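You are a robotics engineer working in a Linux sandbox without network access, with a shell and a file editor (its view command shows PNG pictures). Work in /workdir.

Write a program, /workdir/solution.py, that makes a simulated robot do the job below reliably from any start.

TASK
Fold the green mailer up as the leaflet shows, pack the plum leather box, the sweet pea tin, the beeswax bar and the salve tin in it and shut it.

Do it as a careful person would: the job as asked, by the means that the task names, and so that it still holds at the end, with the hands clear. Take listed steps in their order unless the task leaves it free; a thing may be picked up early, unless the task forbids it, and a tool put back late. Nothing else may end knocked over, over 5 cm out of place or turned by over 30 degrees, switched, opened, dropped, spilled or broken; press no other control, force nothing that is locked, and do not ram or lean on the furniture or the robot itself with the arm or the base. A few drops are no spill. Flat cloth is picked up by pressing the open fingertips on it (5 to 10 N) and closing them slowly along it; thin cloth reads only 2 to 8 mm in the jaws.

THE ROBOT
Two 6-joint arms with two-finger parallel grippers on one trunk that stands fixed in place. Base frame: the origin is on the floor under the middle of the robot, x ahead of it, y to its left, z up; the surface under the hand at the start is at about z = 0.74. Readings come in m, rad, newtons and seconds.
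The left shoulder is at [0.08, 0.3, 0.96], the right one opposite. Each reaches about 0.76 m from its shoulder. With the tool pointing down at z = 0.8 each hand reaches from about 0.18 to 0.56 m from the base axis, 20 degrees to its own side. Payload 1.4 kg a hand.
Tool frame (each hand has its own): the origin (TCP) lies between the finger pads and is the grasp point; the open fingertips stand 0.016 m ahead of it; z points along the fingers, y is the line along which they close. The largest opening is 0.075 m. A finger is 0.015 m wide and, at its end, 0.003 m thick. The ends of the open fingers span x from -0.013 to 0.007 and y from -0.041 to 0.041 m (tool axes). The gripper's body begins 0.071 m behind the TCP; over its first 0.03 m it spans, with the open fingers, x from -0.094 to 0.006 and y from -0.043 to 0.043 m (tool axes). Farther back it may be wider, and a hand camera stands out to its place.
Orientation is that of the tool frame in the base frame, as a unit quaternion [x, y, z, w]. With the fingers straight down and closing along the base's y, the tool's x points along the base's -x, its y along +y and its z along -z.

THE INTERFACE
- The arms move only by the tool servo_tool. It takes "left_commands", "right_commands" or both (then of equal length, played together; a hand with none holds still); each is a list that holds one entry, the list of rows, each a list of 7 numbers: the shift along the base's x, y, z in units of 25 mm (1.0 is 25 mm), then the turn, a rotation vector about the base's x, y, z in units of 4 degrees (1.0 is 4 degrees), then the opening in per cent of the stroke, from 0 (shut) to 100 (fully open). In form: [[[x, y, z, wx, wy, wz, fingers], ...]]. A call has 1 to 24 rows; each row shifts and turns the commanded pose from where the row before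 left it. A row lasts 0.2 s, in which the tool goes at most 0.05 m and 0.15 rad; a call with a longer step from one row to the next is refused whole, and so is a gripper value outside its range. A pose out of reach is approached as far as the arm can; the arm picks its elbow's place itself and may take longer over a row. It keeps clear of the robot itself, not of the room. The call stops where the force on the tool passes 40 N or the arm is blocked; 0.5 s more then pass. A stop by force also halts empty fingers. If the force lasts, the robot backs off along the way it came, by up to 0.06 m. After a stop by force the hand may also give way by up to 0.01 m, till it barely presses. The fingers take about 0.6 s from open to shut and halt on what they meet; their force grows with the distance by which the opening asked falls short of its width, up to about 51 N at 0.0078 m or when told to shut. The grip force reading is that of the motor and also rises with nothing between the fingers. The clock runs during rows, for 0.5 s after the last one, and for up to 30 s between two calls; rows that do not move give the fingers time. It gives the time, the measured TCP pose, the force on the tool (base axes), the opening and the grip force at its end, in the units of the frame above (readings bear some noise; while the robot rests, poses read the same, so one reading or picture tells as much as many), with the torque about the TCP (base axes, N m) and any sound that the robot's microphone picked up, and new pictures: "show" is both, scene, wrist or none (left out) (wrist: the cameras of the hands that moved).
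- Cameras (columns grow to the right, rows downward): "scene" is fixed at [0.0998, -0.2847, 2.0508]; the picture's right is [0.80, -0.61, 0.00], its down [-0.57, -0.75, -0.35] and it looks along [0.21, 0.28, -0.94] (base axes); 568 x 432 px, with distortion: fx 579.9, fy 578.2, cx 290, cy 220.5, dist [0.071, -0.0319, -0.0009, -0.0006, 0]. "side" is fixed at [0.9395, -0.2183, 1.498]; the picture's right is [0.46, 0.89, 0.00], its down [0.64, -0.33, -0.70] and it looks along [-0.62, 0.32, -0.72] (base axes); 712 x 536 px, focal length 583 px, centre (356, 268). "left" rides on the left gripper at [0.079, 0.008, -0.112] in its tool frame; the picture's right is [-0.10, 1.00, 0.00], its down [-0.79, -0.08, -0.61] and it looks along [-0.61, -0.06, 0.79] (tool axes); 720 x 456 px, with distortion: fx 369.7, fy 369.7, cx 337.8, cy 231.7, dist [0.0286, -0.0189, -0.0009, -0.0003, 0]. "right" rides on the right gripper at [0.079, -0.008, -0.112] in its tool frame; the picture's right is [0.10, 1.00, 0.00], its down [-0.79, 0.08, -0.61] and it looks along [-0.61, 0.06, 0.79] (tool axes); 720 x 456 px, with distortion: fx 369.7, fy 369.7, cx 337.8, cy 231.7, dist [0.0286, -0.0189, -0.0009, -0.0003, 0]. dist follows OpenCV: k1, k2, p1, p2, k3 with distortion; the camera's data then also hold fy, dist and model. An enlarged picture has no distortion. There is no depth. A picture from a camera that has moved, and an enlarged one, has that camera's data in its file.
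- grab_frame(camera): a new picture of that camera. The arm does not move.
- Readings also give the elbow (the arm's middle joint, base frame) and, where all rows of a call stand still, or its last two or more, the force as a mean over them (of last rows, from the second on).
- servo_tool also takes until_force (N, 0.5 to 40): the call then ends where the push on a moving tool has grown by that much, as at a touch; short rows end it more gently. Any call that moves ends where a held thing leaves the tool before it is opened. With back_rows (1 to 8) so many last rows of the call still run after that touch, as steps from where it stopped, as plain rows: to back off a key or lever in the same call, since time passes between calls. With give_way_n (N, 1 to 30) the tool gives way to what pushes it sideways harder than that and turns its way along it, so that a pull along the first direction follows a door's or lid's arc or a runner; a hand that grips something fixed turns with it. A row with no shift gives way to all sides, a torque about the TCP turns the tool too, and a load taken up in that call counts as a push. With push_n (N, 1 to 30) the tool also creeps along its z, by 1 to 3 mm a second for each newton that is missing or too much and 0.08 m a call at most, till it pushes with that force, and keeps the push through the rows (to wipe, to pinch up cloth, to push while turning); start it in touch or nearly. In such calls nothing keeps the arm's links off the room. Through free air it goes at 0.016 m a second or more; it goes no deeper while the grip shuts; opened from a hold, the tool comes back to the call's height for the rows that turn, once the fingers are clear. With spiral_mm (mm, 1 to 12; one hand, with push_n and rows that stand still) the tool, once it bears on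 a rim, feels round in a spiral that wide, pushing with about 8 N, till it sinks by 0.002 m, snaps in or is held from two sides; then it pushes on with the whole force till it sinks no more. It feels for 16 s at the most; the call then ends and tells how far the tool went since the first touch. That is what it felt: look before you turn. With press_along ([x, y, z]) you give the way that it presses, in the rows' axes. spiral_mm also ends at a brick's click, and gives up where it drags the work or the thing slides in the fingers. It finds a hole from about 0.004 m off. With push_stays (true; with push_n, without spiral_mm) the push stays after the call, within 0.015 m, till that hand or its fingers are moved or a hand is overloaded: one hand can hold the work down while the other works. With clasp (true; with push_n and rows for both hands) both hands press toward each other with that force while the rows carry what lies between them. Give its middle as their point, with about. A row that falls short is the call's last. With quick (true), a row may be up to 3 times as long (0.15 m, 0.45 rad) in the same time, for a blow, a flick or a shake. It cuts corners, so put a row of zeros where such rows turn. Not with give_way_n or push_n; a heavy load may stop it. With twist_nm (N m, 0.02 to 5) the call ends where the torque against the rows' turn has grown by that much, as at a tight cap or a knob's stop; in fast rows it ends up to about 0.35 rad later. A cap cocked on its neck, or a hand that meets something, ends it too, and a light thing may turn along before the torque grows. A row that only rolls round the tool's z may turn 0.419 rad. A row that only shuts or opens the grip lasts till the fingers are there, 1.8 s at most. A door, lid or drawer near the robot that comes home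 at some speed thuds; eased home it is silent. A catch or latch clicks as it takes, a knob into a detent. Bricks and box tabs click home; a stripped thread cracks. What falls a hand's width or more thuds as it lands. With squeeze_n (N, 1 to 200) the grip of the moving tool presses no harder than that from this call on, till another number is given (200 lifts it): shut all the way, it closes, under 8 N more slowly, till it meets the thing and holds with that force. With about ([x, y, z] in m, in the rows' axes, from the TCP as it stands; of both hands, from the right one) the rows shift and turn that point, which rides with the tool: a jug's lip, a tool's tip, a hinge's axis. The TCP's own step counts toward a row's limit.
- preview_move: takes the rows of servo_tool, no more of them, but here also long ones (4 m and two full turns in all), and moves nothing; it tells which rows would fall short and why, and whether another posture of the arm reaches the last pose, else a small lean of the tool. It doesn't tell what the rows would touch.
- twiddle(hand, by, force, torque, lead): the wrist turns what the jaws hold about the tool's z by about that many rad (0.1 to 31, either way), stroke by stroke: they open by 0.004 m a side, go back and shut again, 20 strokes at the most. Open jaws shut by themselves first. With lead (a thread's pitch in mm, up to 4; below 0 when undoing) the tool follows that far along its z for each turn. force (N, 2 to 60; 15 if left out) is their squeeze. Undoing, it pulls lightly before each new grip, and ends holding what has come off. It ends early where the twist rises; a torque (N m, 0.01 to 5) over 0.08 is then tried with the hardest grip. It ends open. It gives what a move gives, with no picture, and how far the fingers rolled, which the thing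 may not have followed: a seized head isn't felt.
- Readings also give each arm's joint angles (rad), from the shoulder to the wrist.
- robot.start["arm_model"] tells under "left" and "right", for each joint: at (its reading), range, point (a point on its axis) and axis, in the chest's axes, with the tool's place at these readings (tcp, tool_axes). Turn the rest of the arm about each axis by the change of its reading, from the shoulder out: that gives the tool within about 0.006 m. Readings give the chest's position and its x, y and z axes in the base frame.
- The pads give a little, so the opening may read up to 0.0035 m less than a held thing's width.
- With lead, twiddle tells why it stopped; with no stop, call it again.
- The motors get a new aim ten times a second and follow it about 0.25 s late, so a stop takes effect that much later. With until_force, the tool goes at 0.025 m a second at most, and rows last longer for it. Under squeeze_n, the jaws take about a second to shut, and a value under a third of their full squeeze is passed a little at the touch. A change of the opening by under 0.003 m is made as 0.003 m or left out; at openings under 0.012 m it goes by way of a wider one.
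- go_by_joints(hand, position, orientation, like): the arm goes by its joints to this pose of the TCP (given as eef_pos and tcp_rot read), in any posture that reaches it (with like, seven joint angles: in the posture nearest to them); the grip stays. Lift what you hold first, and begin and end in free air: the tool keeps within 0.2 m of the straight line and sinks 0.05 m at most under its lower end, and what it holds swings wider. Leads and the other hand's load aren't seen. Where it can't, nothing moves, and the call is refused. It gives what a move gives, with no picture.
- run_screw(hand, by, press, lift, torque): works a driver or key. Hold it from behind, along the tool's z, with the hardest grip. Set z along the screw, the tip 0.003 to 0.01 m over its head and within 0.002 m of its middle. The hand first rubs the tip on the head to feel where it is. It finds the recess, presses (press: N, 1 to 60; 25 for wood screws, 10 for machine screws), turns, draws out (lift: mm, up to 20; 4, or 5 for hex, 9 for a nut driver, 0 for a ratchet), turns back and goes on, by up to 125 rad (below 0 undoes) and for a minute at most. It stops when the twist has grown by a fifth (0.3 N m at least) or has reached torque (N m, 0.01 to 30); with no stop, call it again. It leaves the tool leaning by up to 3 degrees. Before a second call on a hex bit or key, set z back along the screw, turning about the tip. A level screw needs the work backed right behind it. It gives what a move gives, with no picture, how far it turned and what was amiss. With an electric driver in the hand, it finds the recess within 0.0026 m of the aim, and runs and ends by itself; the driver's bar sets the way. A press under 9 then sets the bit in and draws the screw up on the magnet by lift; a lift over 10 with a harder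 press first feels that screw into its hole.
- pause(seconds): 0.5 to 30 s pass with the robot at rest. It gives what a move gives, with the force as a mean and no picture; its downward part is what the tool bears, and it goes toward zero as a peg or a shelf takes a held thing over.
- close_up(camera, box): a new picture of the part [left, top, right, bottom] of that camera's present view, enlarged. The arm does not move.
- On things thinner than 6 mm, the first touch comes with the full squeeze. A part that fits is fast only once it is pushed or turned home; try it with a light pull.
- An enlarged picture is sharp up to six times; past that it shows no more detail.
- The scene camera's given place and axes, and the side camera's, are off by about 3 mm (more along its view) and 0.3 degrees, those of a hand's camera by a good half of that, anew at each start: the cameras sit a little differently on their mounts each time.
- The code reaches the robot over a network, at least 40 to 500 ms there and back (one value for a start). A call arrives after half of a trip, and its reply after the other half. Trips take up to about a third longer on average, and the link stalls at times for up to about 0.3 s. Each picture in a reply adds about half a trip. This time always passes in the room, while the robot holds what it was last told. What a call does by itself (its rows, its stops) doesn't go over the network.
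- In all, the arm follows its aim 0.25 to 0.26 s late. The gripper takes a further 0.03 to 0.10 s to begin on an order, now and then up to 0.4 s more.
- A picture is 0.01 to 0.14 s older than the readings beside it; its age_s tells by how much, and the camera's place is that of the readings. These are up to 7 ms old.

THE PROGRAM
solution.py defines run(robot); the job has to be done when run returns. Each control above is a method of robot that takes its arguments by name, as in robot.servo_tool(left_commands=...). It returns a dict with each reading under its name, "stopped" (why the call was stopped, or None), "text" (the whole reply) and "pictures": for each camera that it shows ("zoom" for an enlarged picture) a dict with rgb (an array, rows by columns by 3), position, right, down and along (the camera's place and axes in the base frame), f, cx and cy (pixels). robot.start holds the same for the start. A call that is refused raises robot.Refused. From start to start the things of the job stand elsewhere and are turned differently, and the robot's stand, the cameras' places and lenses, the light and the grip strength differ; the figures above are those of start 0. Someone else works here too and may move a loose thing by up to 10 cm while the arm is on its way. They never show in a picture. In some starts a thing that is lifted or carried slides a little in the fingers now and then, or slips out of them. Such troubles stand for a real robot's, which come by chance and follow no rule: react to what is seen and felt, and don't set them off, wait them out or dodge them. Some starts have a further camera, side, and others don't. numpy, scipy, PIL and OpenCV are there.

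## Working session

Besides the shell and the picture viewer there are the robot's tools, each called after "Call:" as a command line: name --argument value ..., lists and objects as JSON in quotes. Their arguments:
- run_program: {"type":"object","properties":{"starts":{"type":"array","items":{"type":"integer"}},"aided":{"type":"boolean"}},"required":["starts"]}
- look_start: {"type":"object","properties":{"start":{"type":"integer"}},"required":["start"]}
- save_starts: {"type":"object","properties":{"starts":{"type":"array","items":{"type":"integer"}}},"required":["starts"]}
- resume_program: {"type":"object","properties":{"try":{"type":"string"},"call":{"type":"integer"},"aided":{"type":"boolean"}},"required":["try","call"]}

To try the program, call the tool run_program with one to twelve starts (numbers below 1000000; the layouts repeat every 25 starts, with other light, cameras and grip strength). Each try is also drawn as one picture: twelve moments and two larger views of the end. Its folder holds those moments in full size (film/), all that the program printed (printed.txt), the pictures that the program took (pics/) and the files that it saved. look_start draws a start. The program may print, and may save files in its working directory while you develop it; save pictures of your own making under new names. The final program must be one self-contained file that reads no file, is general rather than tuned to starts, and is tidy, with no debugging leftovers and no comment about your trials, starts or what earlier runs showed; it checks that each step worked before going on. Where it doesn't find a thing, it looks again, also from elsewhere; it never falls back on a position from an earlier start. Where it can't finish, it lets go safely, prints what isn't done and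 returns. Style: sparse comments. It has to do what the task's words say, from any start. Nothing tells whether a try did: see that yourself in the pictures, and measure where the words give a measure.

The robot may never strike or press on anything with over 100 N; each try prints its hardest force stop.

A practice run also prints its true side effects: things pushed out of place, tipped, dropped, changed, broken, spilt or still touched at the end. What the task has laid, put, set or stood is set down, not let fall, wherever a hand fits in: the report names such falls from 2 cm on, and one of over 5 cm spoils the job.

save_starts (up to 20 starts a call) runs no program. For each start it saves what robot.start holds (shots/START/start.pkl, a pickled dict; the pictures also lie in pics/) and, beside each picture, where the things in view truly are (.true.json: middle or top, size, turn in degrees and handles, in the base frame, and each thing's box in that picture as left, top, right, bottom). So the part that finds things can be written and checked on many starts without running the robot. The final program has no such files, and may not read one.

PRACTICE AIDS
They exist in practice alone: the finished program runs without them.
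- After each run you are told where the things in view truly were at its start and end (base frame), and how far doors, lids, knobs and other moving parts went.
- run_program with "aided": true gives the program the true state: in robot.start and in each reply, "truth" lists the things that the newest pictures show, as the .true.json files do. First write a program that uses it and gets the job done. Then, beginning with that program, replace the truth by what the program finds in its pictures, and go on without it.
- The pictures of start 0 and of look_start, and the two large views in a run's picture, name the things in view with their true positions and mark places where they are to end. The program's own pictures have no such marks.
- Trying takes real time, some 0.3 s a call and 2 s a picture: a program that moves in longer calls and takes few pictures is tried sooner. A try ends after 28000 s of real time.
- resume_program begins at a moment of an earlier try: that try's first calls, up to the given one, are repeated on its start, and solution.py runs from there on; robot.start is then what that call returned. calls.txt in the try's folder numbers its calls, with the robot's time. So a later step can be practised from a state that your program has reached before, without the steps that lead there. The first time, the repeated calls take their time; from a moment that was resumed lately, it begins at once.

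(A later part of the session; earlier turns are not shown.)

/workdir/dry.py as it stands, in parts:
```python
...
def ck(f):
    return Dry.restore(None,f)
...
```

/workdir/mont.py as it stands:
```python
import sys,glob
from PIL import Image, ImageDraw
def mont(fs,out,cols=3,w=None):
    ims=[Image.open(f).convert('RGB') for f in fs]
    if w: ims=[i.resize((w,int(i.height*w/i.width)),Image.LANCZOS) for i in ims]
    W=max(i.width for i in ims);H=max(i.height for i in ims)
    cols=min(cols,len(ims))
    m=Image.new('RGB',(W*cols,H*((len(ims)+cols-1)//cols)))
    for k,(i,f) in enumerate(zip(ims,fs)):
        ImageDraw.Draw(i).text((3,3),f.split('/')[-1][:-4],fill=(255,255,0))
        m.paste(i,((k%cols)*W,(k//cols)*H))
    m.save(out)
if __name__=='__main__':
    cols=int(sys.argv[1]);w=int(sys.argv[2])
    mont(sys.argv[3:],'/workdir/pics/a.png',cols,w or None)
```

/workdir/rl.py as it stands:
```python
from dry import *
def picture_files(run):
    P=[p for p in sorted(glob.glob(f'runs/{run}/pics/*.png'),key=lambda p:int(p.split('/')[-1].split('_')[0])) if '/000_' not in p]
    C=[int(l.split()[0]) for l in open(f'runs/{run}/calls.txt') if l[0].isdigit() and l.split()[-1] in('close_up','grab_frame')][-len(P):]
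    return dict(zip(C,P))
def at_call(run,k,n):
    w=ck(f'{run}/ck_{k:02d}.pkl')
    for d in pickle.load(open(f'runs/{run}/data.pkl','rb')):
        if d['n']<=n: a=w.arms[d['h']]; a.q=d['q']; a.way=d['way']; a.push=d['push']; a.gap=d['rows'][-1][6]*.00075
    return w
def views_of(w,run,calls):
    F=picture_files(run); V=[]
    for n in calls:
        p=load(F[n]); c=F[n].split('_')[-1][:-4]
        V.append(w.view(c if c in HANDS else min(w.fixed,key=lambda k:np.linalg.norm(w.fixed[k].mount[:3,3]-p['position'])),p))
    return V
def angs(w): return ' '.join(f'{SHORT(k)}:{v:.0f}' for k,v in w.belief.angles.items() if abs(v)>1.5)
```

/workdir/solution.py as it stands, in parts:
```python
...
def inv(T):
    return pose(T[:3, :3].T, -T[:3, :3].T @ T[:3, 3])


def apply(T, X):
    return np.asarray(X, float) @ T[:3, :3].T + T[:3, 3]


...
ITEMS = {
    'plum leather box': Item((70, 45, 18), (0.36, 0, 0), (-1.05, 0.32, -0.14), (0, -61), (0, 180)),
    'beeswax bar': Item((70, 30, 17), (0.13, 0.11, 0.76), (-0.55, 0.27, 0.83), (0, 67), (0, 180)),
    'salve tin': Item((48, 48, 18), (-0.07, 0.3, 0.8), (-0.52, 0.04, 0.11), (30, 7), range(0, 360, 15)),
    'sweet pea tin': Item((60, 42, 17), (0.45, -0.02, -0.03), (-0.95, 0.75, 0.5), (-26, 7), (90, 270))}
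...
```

Call:
run_program --starts '[503,502,509,511,514,504]' --aided true

```text
start 503: the program ran to its end; ended at 888 s after 514 calls; force stops 0; side effects: none; picture: runs/055_start503/film.png
truly, at the start (base frame, m): green mailer middle [0.345, 0.069, 0.741], turned -101.0 degrees; plum leather box middle [0.273, -0.259, 0.749], turned 51.0 degrees; green mailer inside top [0.349, 0.068, 0.743], turned -101.0 degrees; sweet pea tin middle [0.563, 0.361, 0.748], turned 32.0 degrees; beeswax bar middle [0.267, 0.359, 0.748], turned 65.0 degrees; salve tin middle [0.377, -0.264, 0.749], turned -146.0 degrees; green mailer left front ear middle [0.273, 0.22, 0.741], turned to -0.0 degrees (shut 90.0, open 0.0); green mailer left outer wall middle [0.372, 0.209, 0.741], turned to 0.0 degrees (shut 90.0, open 0.0); green mailer left wall top middle [0.379, 0.245, 0.741], turned to 0.0 degrees (shut 90.0, open 0.0); green mailer left inner wall middle [0.386, 0.282, 0.741], turned to 0.0 degrees (shut 90.0, open 0.0); green mailer right front ear middle [0.223, -0.045, 0.741], turned to -0.0 degrees (shut 90.0, open 0.0); green mailer right outer wall middle [0.319, -0.071, 0.741], turned to 0.0 degrees (shut 90.0, open 0.0); green mailer right wall top middle [0.312, -0.108, 0.741], turned to 0.0 degrees (shut 90.0, open 0.0); green mailer right inner wall middle [0.305, -0.144, 0.741], turned to 0.0 degrees (shut 90.0, open 0.0); green mailer front wall middle [0.247, 0.088, 0.741], turned to 0.0 degrees (shut 90.0, open 0.0); green mailer left back ear middle [0.468, 0.183, 0.741], turned to 0.0 degrees (shut 90.0, open 0.0)
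truly, at the end (base frame, m): green mailer middle [0.4, 0.016, 0.741], turned -91.0 degrees; plum leather box middle [0.399, -0.049, 0.752], turned -1.0 degrees; green mailer inside top [0.404, 0.015, 0.743], turned -91.0 degrees; sweet pea tin middle [0.379, 0.023, 0.751], turned 89.0 degrees; beeswax bar middle [0.402, 0.086, 0.751], turned -1.0 degrees; salve tin middle [0.427, 0.02, 0.752], turned -87.0 degrees; green mailer left wall top middle [0.402, 0.121, 0.81], turned to 89.4 degrees (shut 90.0, open 0.0); green mailer left front ear middle [0.365, 0.121, 0.775], turned to 89.6 degrees (shut 90.0, open 0.0); green mailer left outer wall middle [0.402, 0.124, 0.776], turned to 89.6 degrees (shut 90.0, open 0.0); green mailer right wall top middle [0.398, -0.09, 0.81], turned to 89.9 degrees (shut 90.0, open 0.0); green mailer left lid wing middle [0.402, 0.113, 0.782], turned to 90.0 degrees (shut 90.0, open 0.0); green mailer left inner wall middle [0.402, 0.117, 0.776], turned to 90.0 degrees (shut 90.0, open 0.0); green mailer right front ear middle [0.361, -0.089, 0.775], turned to 89.6 degrees (shut 90.0, open 0.0); green mailer right outer wall middle [0.398, -0.093, 0.776], turned to 89.6 degrees (shut 90.0, open 0.0); green mailer left back ear middle [0.438, 0.12, 0.774], turned to 89.6 degrees (shut 90.0, open 0.0); green mailer right inner wall middle [0.398, -0.086, 0.776], turned to 89.5 degrees (shut 90.0, open 0.0)
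truly, parts that move: green mailer left front ear turns from 90 (shut) to 0 (open) degrees: -0 at the start, -0 to 165.3 on the way, 89.6 at the end; green mailer left outer wall turns from 90 (shut) to 0 (open) degrees: 0 at the start, -11.1 to 90.3 on the way, 89.6 at the end; green mailer left wall top turns from 90 (shut) to 0 (open) degrees: 0 at the start, 0 to 98.5 on the way, 89.4 at the end; green mailer left inner wall turns from 90 (shut) to 0 (open) degrees: 0 at the start, 0 to 104.7 on the way, 90 at the end; green mailer right front ear turns from 90 (shut) to 0 (open) degrees: -0 at the start, -0 to 166.2 on the way, 89.6 at the end; green mailer right outer wall turns from 90 (shut) to 0 (open) degrees: 0 at the start, 0 to 90.4 on the way, 89.6 at the end; green mailer right wall top turns from 90 (shut) to 0 (open) degrees: 0 at the start, 0 to 95.9 on the way, 89.9 at the end; green mailer right inner wall turns from 90 (shut) to 0 (open) degrees: 0 at the start, -0.1 to 110.9 on the way, 89.5 at the end
Could not pack item 1 of 4 at this try: the beeswax bar has moved
Could not pack item 1 of 4 at this try: the beeswax bar has moved

start 502: the program ran to its end; ended at 950 s after 452 calls; force stops 0; side effects: none; picture: runs/055_start502/film.png
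truly, at the start (base frame, m): green mailer middle [0.376, 0.053, 0.741], turned -93.0 degrees; plum leather box middle [0.579, -0.196, 0.749], turned 85.0 degrees; green mailer inside top [0.38, 0.053, 0.743], turned -93.0 degrees; sweet pea tin middle [0.381, 0.348, 0.748], turned 174.0 degrees; beeswax bar middle [0.437, 0.411, 0.748], turned 12.0 degrees; salve tin middle [0.448, -0.283, 0.749], turned 20.0 degrees; green mailer left outer wall middle [0.384, 0.196, 0.741], turned to 0.0 degrees (shut 90.0, open 0.0); green mailer left wall top middle [0.386, 0.233, 0.741], turned to 0.0 degrees (shut 90.0, open 0.0); green mailer left front ear middle [0.284, 0.193, 0.741], turned to -0.0 degrees (shut 90.0, open 0.0); green mailer left inner wall middle [0.387, 0.27, 0.741], turned to 0.0 degrees (shut 90.0, open 0.0); green mailer left back ear middle [0.482, 0.183, 0.741], turned to 0.0 degrees (shut 90.0, open 0.0); green mailer front wall middle [0.276, 0.058, 0.741], turned to 0.0 degrees (shut 90.0, open 0.0); green mailer right front ear middle [0.27, -0.076, 0.741], turned to -0.0 degrees (shut 90.0, open 0.0); green mailer back wall middle [0.477, 0.048, 0.741], turned to -0.0 degrees (shut 90.0, open 0.0); green mailer right outer wall middle [0.369, -0.089, 0.741], turned to 0.0 degrees (shut 90.0, open 0.0); green mailer right wall top middle [0.367, -0.126, 0.741], turned to 0.0 degrees (shut 90.0, open 0.0)
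truly, at the end (base frame, m): green mailer middle [0.399, -0.003, 0.741], turned -89.0 degrees; sweet pea tin middle [0.373, 0.005, 0.751], turned 91.0 degrees; beeswax bar middle [0.402, 0.066, 0.751], turned 1.0 degrees; salve tin middle [0.425, 0.005, 0.752], turned 66.0 degrees; green mailer right wall top middle [0.401, -0.109, 0.81], turned to 89.5 degrees (shut 90.0, open 0.0); green mailer left wall top middle [0.397, 0.102, 0.81], turned to 89.5 degrees (shut 90.0, open 0.0); green mailer right front ear middle [0.364, -0.109, 0.775], turned to 89.6 degrees (shut 90.0, open 0.0); green mailer left front ear middle [0.361, 0.101, 0.775], turned to 89.6 degrees (shut 90.0, open 0.0); green mailer right outer wall middle [0.401, -0.112, 0.776], turned to 89.6 degrees (shut 90.0, open 0.0); green mailer left outer wall middle [0.397, 0.105, 0.776], turned to 89.6 degrees (shut 90.0, open 0.0); green mailer right inner wall middle [0.401, -0.105, 0.776], turned to 89.9 degrees (shut 90.0, open 0.0); green mailer right lid wing middle [0.401, -0.1, 0.782], turned to 91.8 degrees (shut 90.0, open 0.0); green mailer left inner wall middle [0.397, 0.098, 0.776], turned to 89.9 degrees (shut 90.0, open 0.0); green mailer left lid wing middle [0.398, 0.091, 0.782], turned to 94.8 degrees (shut 90.0, open 0.0); green mailer left back ear middle [0.433, 0.102, 0.774], turned to 89.6 degrees (shut 90.0, open 0.0); green mailer lid middle [0.399, -0.003, 0.807], turned to 90.9 degrees (shut 90.0, open 0.0)
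truly, parts that move: green mailer left outer wall turns from 90 (shut) to 0 (open) degrees: 0 at the start, 0 to 90.3 on the way, 89.6 at the end; green mailer left wall top turns from 90 (shut) to 0 (open) degrees: 0 at the start, 0 to 98.6 on the way, 89.5 at the end; green mailer left front ear turns from 90 (shut) to 0 (open) degrees: -0 at the start, -0 to 169.1 on the way, 89.6 at the end; green mailer left inner wall turns from 90 (shut) to 0 (open) degrees: 0 at the start, 0 to 105.1 on the way, 89.9 at the end; green mailer left back ear turns from 90 (shut) to 0 (open) degrees: 0 at the start, -13.5 to 161.2 on the way, 89.6 at the end; green mailer front wall turns from 90 (shut) to 0 (open) degrees: 0 at the start, 0 to 89.5 on the way, 89.2 at the end; green mailer right front ear turns from 90 (shut) to 0 (open) degrees: -0 at the start, -0 to 169.1 on the way, 89.6 at the end; green mailer back wall turns from 90 (shut) to 0 (open) degrees: -0 at the start, -0 to 144.3 on the way, 91.1 at the end

start 509: the program ran to its end; ended at 880 s after 445 calls; force stops 0; side effects: none; picture: runs/055_start509/film.png
truly, at the start (base frame, m): green mailer middle [0.378, -0.022, 0.741], turned -75.0 degrees; plum leather box middle [0.583, -0.204, 0.749], turned -156.0 degrees; green mailer inside top [0.382, -0.021, 0.743], turned -75.0 degrees; sweet pea tin middle [0.564, 0.289, 0.748], turned 128.0 degrees; beeswax bar middle [0.404, 0.32, 0.748], turned -41.0 degrees; salve tin middle [0.308, -0.31, 0.749], turned -7.0 degrees; green mailer front wall middle [0.282, -0.048, 0.741], turned to 0.0 degrees (shut 90.0, open 0.0); green mailer right front ear middle [0.318, -0.178, 0.741], turned to -0.0 degrees (shut 90.0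, open 0.0); green mailer right outer wall middle [0.416, -0.159, 0.741], turned to 0.0 degrees (shut 90.0, open 0.0); green mailer right wall top middle [0.426, -0.195, 0.741], turned to 0.0 degrees (shut 90.0, open 0.0); green mailer left front ear middle [0.247, 0.082, 0.741], turned to -0.0 degrees (shut 90.0, open 0.0); green mailer right inner wall middle [0.435, -0.231, 0.741], turned to 0.0 degrees (shut 90.0, open 0.0); green mailer left outer wall middle [0.341, 0.116, 0.741], turned to 0.0 degrees (shut 90.0, open 0.0); green mailer left wall top middle [0.331, 0.152, 0.741], turned to 0.0 degrees (shut 90.0, open 0.0); green mailer left inner wall middle [0.321, 0.187, 0.741], turned to 0.0 degrees (shut 90.0, open 0.0); green mailer right back ear middle [0.51, -0.126, 0.741], turned to 0.0 degrees (shut 90.0, open 0.0)
truly, at the end (base frame, m): green mailer middle [0.409, -0.006, 0.741], turned -88.0 degrees; plum leather box middle [0.412, -0.066, 0.752], turned -178.0 degrees; green mailer inside top [0.413, -0.006, 0.743], turned -88.0 degrees; sweet pea tin middle [0.374, 0.005, 0.751], turned 92.0 degrees; beeswax bar middle [0.404, 0.065, 0.751], turned 2.0 degrees; green mailer right wall top middle [0.413, -0.111, 0.81], turned to 90.0 degrees (shut 90.0, open 0.0); green mailer right front ear middle [0.376, -0.112, 0.775], turned to 89.6 degrees (shut 90.0, open 0.0); green mailer left wall top middle [0.405, 0.099, 0.81], turned to 90.1 degrees (shut 90.0, open 0.0); green mailer left front ear middle [0.368, 0.098, 0.775], turned to 89.6 degrees (shut 90.0, open 0.0); green mailer right outer wall middle [0.413, -0.115, 0.776], turned to 89.6 degrees (shut 90.0, open 0.0); green mailer right inner wall middle [0.413, -0.107, 0.776], turned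 to 89.4 degrees (shut 90.0, open 0.0); green mailer right lid wing middle [0.413, -0.102, 0.782], turned to 92.3 degrees (shut 90.0, open 0.0); green mailer left outer wall middle [0.405, 0.102, 0.776], turned to 89.6 degrees (shut 90.0, open 0.0); green mailer left inner wall middle [0.405, 0.095, 0.776], turned to 89.3 degrees (shut 90.0, open 0.0); green mailer left lid wing middle [0.406, 0.089, 0.782], turned to 94.8 degrees (shut 90.0, open 0.0); green mailer right back ear middle [0.449, -0.11, 0.774], turned to 89.6 degrees (shut 90.0, open 0.0)
truly, parts that move: green mailer front wall turns from 90 (shut) to 0 (open) degrees: 0 at the start, 0 to 92 on the way, 89.2 at the end; green mailer right front ear turns from 90 (shut) to 0 (open) degrees: -0 at the start, -0 to 164.2 on the way, 89.6 at the end; green mailer right outer wall turns from 90 (shut) to 0 (open) degrees: 0 at the start, -0.9 to 90.1 on the way, 89.6 at the end; green mailer right wall top turns from 90 (shut) to 0 (open) degrees: 0 at the start, 0 to 98.4 on the way, 90 at the end; green mailer left front ear turns from 90 (shut) to 0 (open) degrees: -0 at the start, -0 to 163.3 on the way, 89.6 at the end; green mailer right inner wall turns from 90 (shut) to 0 (open) degrees: 0 at the start, -0.1 to 108.4 on the way, 89.4 at the end; green mailer left outer wall turns from 90 (shut) to 0 (open) degrees: 0 at the start, 0 to 90.4 on the way, 89.6 at the end; green mailer left wall top turns from 90 (shut) to 0 (open) degrees: 0 at the start, 0 to 96.5 on the way, 90.1 at the end

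start 511: the program ran to its end; ended at 843 s after 471 calls; force stops 0; side effects: none; picture: runs/055_start511/film.png
truly, at the start (base frame, m): green mailer middle [0.319, 0.061, 0.741], turned -69.0 degrees; plum leather box middle [0.522, -0.255, 0.749], turned -166.0 degrees; green mailer inside top [0.323, 0.062, 0.743], turned -69.0 degrees; sweet pea tin middle [0.455, 0.411, 0.748], turned -174.0 degrees; beeswax bar middle [0.373, 0.315, 0.748], turned -177.0 degrees; salve tin middle [0.298, -0.231, 0.749], turned -136.0 degrees; green mailer right front ear middle [0.274, -0.101, 0.741], turned to -0.0 degrees (shut 90.0, open 0.0); green mailer left outer wall middle [0.268, 0.194, 0.741], turned to 0.0 degrees (shut 90.0, open 0.0); green mailer front wall middle [0.225, 0.025, 0.741], turned to 0.0 degrees (shut 90.0, open 0.0); green mailer right outer wall middle [0.369, -0.072, 0.741], turned to 0.0 degrees (shut 90.0, open 0.0); green mailer left wall top middle [0.255, 0.229, 0.741], turned to 0.0 degrees (shut 90.0, open 0.0); green mailer left back ear middle [0.364, 0.222, 0.741], turned to 0.0 degrees (shut 90.0, open 0.0); green mailer right wall top middle [0.382, -0.107, 0.741], turned to 0.0 degrees (shut 90.0, open 0.0); green mailer left inner wall middle [0.242, 0.263, 0.741], turned to 0.0 degrees (shut 90.0, open 0.0); green mailer left front ear middle [0.178, 0.152, 0.741], turned to -0.0 degrees (shut 90.0, open 0.0); green mailer right inner wall middle [0.396, -0.142, 0.741], turned to 0.0 degrees (shut 90.0, open 0.0)
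truly, at the end (base frame, m): green mailer middle [0.408, 0.002, 0.741], turned -91.0 degrees; green mailer inside top [0.412, 0.002, 0.743], turned -91.0 degrees; sweet pea tin middle [0.378, 0.01, 0.751], turned 89.0 degrees; beeswax bar middle [0.406, 0.073, 0.751], turned 179.0 degrees; salve tin middle [0.436, 0.006, 0.752], turned 102.0 degrees; green mailer right wall top middle [0.406, -0.104, 0.81], turned to 89.1 degrees (shut 90.0, open 0.0); green mailer left wall top middle [0.41, 0.107, 0.81], turned to 89.4 degrees (shut 90.0, open 0.0); green mailer right front ear middle [0.369, -0.103, 0.775], turned to 89.6 degrees (shut 90.0, open 0.0); green mailer left front ear middle [0.373, 0.107, 0.775], turned to 89.6 degrees (shut 90.0, open 0.0); green mailer right outer wall middle [0.406, -0.107, 0.776], turned to 89.6 degrees (shut 90.0, open 0.0); green mailer left outer wall middle [0.41, 0.11, 0.776], turned to 89.6 degrees (shut 90.0, open 0.0); green mailer right inner wall middle [0.406, -0.1, 0.776], turned to 90.3 degrees (shut 90.0, open 0.0); green mailer right lid wing middle [0.406, -0.095, 0.782], turned to 90.7 degrees (shut 90.0, open 0.0); green mailer left lid wing middle [0.41, 0.099, 0.782], turned to 89.1 degrees (shut 90.0, open 0.0); green mailer left inner wall middle [0.41, 0.103, 0.776], turned to 90.0 degrees (shut 90.0, open 0.0); green mailer right back ear middle [0.442, -0.104, 0.774], turned to 89.6 degrees (shut 90.0, open 0.0)
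truly, parts that move: green mailer right front ear turns from 90 (shut) to 0 (open) degrees: -0 at the start, -0 to 167.4 on the way, 89.6 at the end; green mailer left outer wall turns from 90 (shut) to 0 (open) degrees: 0 at the start, -0.4 to 90.4 on the way, 89.6 at the end; green mailer front wall turns from 90 (shut) to 0 (open) degrees: 0 at the start, 0 to 89.5 on the way, 89.3 at the end; green mailer right outer wall turns from 90 (shut) to 0 (open) degrees: 0 at the start, 0 to 90 on the way, 89.6 at the end; green mailer left wall top turns from 90 (shut) to 0 (open) degrees: 0 at the start, 0 to 95.7 on the way, 89.4 at the end; green mailer left back ear turns from 90 (shut) to 0 (open) degrees: 0 at the start, -11 to 161.5 on the way, 89.6 at the end; green mailer right wall top turns from 90 (shut) to 0 (open) degrees: 0 at the start, -0.1 to 98.6 on the way, 89.1 at the end; green mailer left inner wall turns from 90 (shut) to 0 (open) degrees: 0 at the start, 0 to 109.8 on the way, 90 at the end
Could not pack item 2 of 4 at this try: the beeswax bar has moved
Could not fold the right wing at this try: a hand was held up (stopped in row 4 (left hand): the arm was blocked; the commanded pose is now the measured one)

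start 514: the program ran to its end; ended at 946 s after 523 calls; force stops 0; side effects: none; picture: runs/055_start514/film.png
truly, at the start (base frame, m): green mailer middle [0.333, 0.052, 0.741], turned -88.0 degrees; plum leather box middle [0.317, -0.329, 0.749], turned 122.0 degrees; green mailer inside top [0.337, 0.052, 0.743], turned -88.0 degrees; sweet pea tin middle [0.579, 0.372, 0.748], turned -21.0 degrees; beeswax bar middle [0.232, 0.354, 0.748], turned 130.0 degrees; salve tin middle [0.21, -0.199, 0.749], turned 7.0 degrees; green mailer left outer wall middle [0.328, 0.195, 0.741], turned to 0.0 degrees (shut 90.0, open 0.0); green mailer left wall top middle [0.326, 0.232, 0.741], turned to 0.0 degrees (shut 90.0, open 0.0); green mailer left inner wall middle [0.325, 0.269, 0.741], turned to 0.0 degrees (shut 90.0, open 0.0); green mailer left back ear middle [0.427, 0.19, 0.741], turned to 0.0 degrees (shut 90.0, open 0.0); green mailer left front ear middle [0.229, 0.183, 0.741], turned to -0.0 degrees (shut 90.0, open 0.0); green mailer right front ear middle [0.238, -0.086, 0.741], turned to -0.0 degrees (shut 90.0, open 0.0); green mailer back wall middle [0.433, 0.056, 0.741], turned to -0.0 degrees (shut 90.0, open 0.0); green mailer right outer wall middle [0.338, -0.09, 0.741], turned to 0.0 degrees (shut 90.0, open 0.0); green mailer right wall top middle [0.339, -0.128, 0.741], turned to 0.0 degrees (shut 90.0, open 0.0); green mailer front wall middle [0.233, 0.049, 0.741], turned to 0.0 degrees (shut 90.0, open 0.0)
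truly, at the end (base frame, m): green mailer middle [0.398, 0.0, 0.741], turned -92.0 degrees; plum leather box middle [0.398, -0.064, 0.752], turned 178.0 degrees; green mailer inside top [0.402, 0.0, 0.743], turned -92.0 degrees; sweet pea tin middle [0.37, 0.012, 0.751], turned -92.0 degrees; beeswax bar middle [0.398, 0.072, 0.751], turned 178.0 degrees; salve tin middle [0.427, 0.004, 0.752], turned -8.0 degrees; green mailer right wall top middle [0.394, -0.105, 0.81], turned to 89.6 degrees (shut 90.0, open 0.0); green mailer left wall top middle [0.402, 0.105, 0.81], turned to 89.9 degrees (shut 90.0, open 0.0); green mailer left front ear middle [0.366, 0.107, 0.775], turned to 89.6 degrees (shut 90.0, open 0.0); green mailer right front ear middle [0.357, -0.104, 0.775], turned to 89.6 degrees (shut 90.0, open 0.0); green mailer right outer wall middle [0.394, -0.108, 0.776], turned to 89.6 degrees (shut 90.0, open 0.0); green mailer left outer wall middle [0.403, 0.108, 0.776], turned to 89.6 degrees (shut 90.0, open 0.0); green mailer right inner wall middle [0.394, -0.101, 0.776], turned to 89.8 degrees (shut 90.0, open 0.0); green mailer right lid wing middle [0.394, -0.097, 0.782], turned to 90.8 degrees (shut 90.0, open 0.0); green mailer left inner wall middle [0.402, 0.101, 0.776], turned to 89.5 degrees (shut 90.0, open 0.0); green mailer left lid wing middle [0.402, 0.097, 0.782], turned to 89.7 degrees (shut 90.0, open 0.0)
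truly, parts that move: green mailer left outer wall turns from 90 (shut) to 0 (open) degrees: 0 at the start, -0.6 to 90.4 on the way, 89.6 at the end; green mailer left wall top turns from 90 (shut) to 0 (open) degrees: 0 at the start, 0 to 96.3 on the way, 89.9 at the end; green mailer left inner wall turns from 90 (shut) to 0 (open) degrees: 0 at the start, 0 to 109.8 on the way, 89.5 at the end; green mailer left back ear turns from 90 (shut) to 0 (open) degrees: 0 at the start, -9.9 to 163.3 on the way, 89.6 at the end; green mailer left front ear turns from 90 (shut) to 0 (open) degrees: -0 at the start, -0 to 164.8 on the way, 89.6 at the end; green mailer right front ear turns from 90 (shut) to 0 (open) degrees: -0 at the start, -0 to 168.6 on the way, 89.6 at the end; green mailer back wall turns from 90 (shut) to 0 (open) degrees: -0 at the start, -0 to 142.7 on the way, 91.1 at the end; green mailer right outer wall turns from 90 (shut) to 0 (open) degrees: 0 at the start, -4.2 to 90.3 on the way, 89.6 at the end
Could not pack item 1 of 4 at this try: the plum leather box is not where it was
Could not pack item 4 of 4 at this try: the salve tin is not where it was

start 504: the program ran to its end; ended at 1018 s after 550 calls; force stops 0; side effects: none; picture: runs/055_start504/film.png
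truly, at the start (base frame, m): green mailer middle [0.302, -0.008, 0.741], turned -94.0 degrees; plum leather box middle [0.213, -0.353, 0.749], turned -156.0 degrees; green mailer inside top [0.306, -0.008, 0.743], turned -94.0 degrees; sweet pea tin middle [0.552, 0.236, 0.748], turned -67.0 degrees; beeswax bar middle [0.294, 0.314, 0.748], turned -131.0 degrees; salve tin middle [0.347, -0.422, 0.749], turned -24.0 degrees; green mailer right outer wall middle [0.292, -0.15, 0.741], turned to 0.0 degrees (shut 90.0, open 0.0); green mailer right wall top middle [0.289, -0.187, 0.741], turned to 0.0 degrees (shut 90.0, open 0.0); green mailer left outer wall middle [0.312, 0.134, 0.741], turned to 0.0 degrees (shut 90.0, open 0.0); green mailer right inner wall middle [0.287, -0.224, 0.741], turned to 0.0 degrees (shut 90.0, open 0.0); green mailer left wall top middle [0.314, 0.171, 0.741], turned to 0.0 degrees (shut 90.0, open 0.0); green mailer left back ear middle [0.41, 0.12, 0.741], turned to 0.0 degrees (shut 90.0, open 0.0); green mailer right back ear middle [0.391, -0.15, 0.741], turned to 0.0 degrees (shut 90.0, open 0.0); green mailer right front ear middle [0.193, -0.136, 0.741], turned to -0.0 degrees (shut 90.0, open 0.0); green mailer left inner wall middle [0.317, 0.208, 0.741], turned to 0.0 degrees (shut 90.0, open 0.0); green mailer left front ear middle [0.212, 0.133, 0.741], turned to -0.0 degrees (shut 90.0, open 0.0)
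truly, at the end (base frame, m): green mailer middle [0.406, -0.011, 0.741], turned -88.0 degrees; plum leather box middle [0.407, -0.076, 0.752], turned -176.0 degrees; green mailer inside top [0.41, -0.011, 0.743], turned -88.0 degrees; sweet pea tin middle [0.379, -0.002, 0.751], turned -87.0 degrees; beeswax bar middle [0.405, 0.058, 0.751], turned -179.0 degrees; green mailer right wall top middle [0.41, -0.116, 0.81], turned to 86.7 degrees (shut 90.0, open 0.0); green mailer right front ear middle [0.373, -0.118, 0.775], turned to 89.6 degrees (shut 90.0, open 0.0); green mailer right outer wall middle [0.41, -0.12, 0.776], turned to 89.6 degrees (shut 90.0, open 0.0); green mailer right inner wall middle [0.41, -0.112, 0.776], turned to 92.7 degrees (shut 90.0, open 0.0); green mailer right lid wing middle [0.41, -0.108, 0.782], turned to 90.8 degrees (shut 90.0, open 0.0); green mailer left wall top middle [0.402, 0.094, 0.81], turned to 90.1 degrees (shut 90.0, open 0.0); green mailer left front ear middle [0.365, 0.092, 0.775], turned to 89.6 degrees (shut 90.0, open 0.0); green mailer right back ear middle [0.446, -0.115, 0.774], turned to 89.6 degrees (shut 90.0, open 0.0); green mailer left outer wall middle [0.402, 0.097, 0.776], turned to 89.6 degrees (shut 90.0, open 0.0); green mailer left inner wall middle [0.402, 0.09, 0.776], turned to 89.3 degrees (shut 90.0, open 0.0); green mailer left lid wing middle [0.402, 0.085, 0.782], turned to 92.8 degrees (shut 90.0, open 0.0)
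truly, parts that move: green mailer right outer wall turns from 90 (shut) to 0 (open) degrees: 0 at the start, -7.7 to 89.9 on the way, 89.6 at the end; green mailer right wall top turns from 90 (shut) to 0 (open) degrees: 0 at the start, 0 to 98.6 on the way, 86.7 at the end; green mailer left outer wall turns from 90 (shut) to 0 (open) degrees: 0 at the start, -0.1 to 90.3 on the way, 89.6 at the end; green mailer right inner wall turns from 90 (shut) to 0 (open) degrees: 0 at the start, -0.1 to 107.5 on the way, 92.7 at the end; green mailer left wall top turns from 90 (shut) to 0 (open) degrees: 0 at the start, 0 to 98.6 on the way, 90.1 at the end; green mailer left back ear turns from 90 (shut) to 0 (open) degrees: 0 at the start, -13.7 to 165.1 on the way, 89.6 at the end; green mailer right back ear turns from 90 (shut) to 0 (open) degrees: 0 at the start, -14.6 to 161.2 on the way, 89.6 at the end; green mailer right front ear turns from 90 (shut) to 0 (open) degrees: -0 at the start, -0 to 168.5 on the way, 89.6 at the end
Could not pack item 1 of 4 at this try: the beeswax bar has moved
Could not pack item 3 of 4 at this try: the plum leather box is not where it was
```

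```bash
cd /workdir; cp final_054.txt solution.py; cmp solution.py /tmp/final_054.py && echo restored; for d in runs/055_*; do echo $d; grep "TROUBLE\|RESULT" $d/log.txt | cut -c1-200; grep STEP $d/log.txt | sed 's/ place.*//' | awk '$NF>1' | cut -d' ' -f3- | tr '\n' ';'; echo; done
```

```text
restored
runs/055_start502
RESULT None ['scene']
fold the left back ear 2;fold the left front ear 2;
runs/055_start503
TROUBLE Failure('the beeswax bar has moved') 
TROUBLE Failure('the beeswax bar has moved') 
RESULT None ['scene']
fold the back wall 2;fold the left back ear 2;fold the right front ear 2;fold the right front ear 3;pack item 1 of 4 2;pack item 1 of 4 3;pack item 3 of 4 2;pack item 4 of 4 2;
runs/055_start504
TROUBLE Failure('the beeswax bar has moved') 
TROUBLE Failure('the plum leather box is not where it was') 
RESULT None ['scene']
fold the back wall 2;fold the right back ear 2;fold the right front ear 2;pack item 1 of 4 2;pack item 3 of 4 2;pack item 3 of 4 3;pack item 4 of 4 2;
runs/055_start509
RESULT None ['scene']
fold the left front ear 2;fold the right back ear 2;fold the right front ear 2;
runs/055_start511
TROUBLE Failure('the beeswax bar has moved') 
TROUBLE Stopped('a hand was held up (stopped in row 4 (left hand): the arm was blocked; the commanded pose is now the measured one)') 
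RESULT None ['scene']
fold the left front ear 2;fold the right back ear 2;pack item 2 of 4 2;fold the right wing 2;
runs/055_start514
TROUBLE Failure('the plum leather box is not where it was') 
TROUBLE Failure('the salve tin is not where it was') 
RESULT None ['scene']
fold the left front ear 2;fold the right back ear 2;pack item 1 of 4 2;pack item 3 of 4 2;pack item 4 of 4 2;pack item 4 of 4 3;
```

```bash
cd /workdir; python3 - <<'EOF'
import glob
from mont import mont
F=[]
for s in (503,502,509,511,514,504):
    P=sorted(glob.glob(f'runs/055_start{s}/pics/*.png'),key=lambda p:int(p.split('/')[-1].split('_')[0]))
    F.append([p for p in P if 'zoom' in p][-1])
mont(F,'pics/a.png',3,400)
EOF
python3 - <<'EOF'
from rl import *
for s in (503,502,509,511,514,504):
    w=ck(f'055_start{s}/ck_end.pkl')
    print(s,{n[:5]:(apply(inv(w.trueM),w.true[n]['centre'])*1000).round().astype(int).tolist() for n in ITEMS},'lid',w.ang.get('lid'),'tuck',w.ang.get('tuck'))
EOF
cmp solution.py runs/054_start519/solution.py && python3 -m py_compile solution.py && echo "solution.py is the file of batch 054"; grep -c "open(\|pickle\|truth" solution.py
```

```text
503 {'plum ': [0, -65, 12], 'beesw': [1, 70, 11], 'salve': [27, 4, 12], 'sweet': [-21, 7, 11]} lid 90.9 tuck 88.7
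502 {'plum ': [-7, -63, 12], 'beesw': [4, 69, 11], 'salve': [26, 8, 12], 'sweet': [-26, 8, 11]} lid 90.9 tuck 88.7
509 {'plum ': [1, -60, 12], 'beesw': [-3, 71, 11], 'salve': [27, 5, 12], 'sweet': [-35, 12, 11]} lid 90.9 tuck 88.7
511 {'plum ': [-3, -61, 12], 'beesw': [-3, 71, 11], 'salve': [28, 4, 12], 'sweet': [-30, 7, 11]} lid 90.9 tuck 88.7
514 {'plum ': [2, -64, 12], 'beesw': [-3, 72, 11], 'salve': [29, 5, 12], 'sweet': [-28, 11, 11]} lid 91.0 tuck 88.7
504 {'plum ': [-1, -65, 12], 'beesw': [1, 69, 11], 'salve': [26, 4, 12], 'sweet': [-27, 10, 11]} lid 90.9 tuck 88.7
solution.py is the file of batch 054
0
```

View /workdir/pics/a.png

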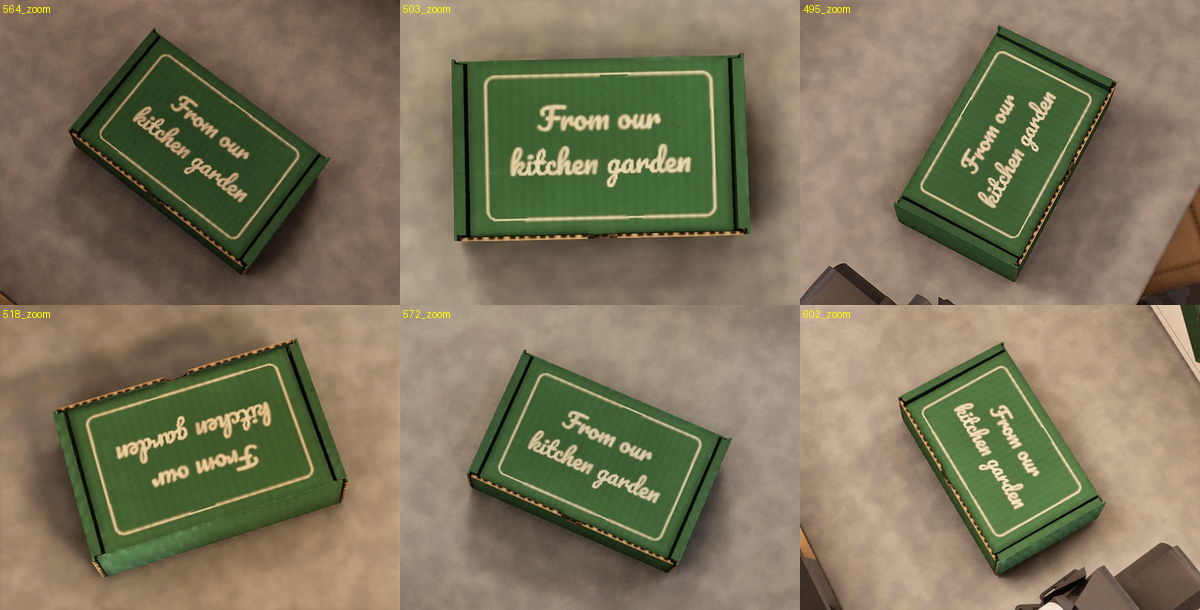

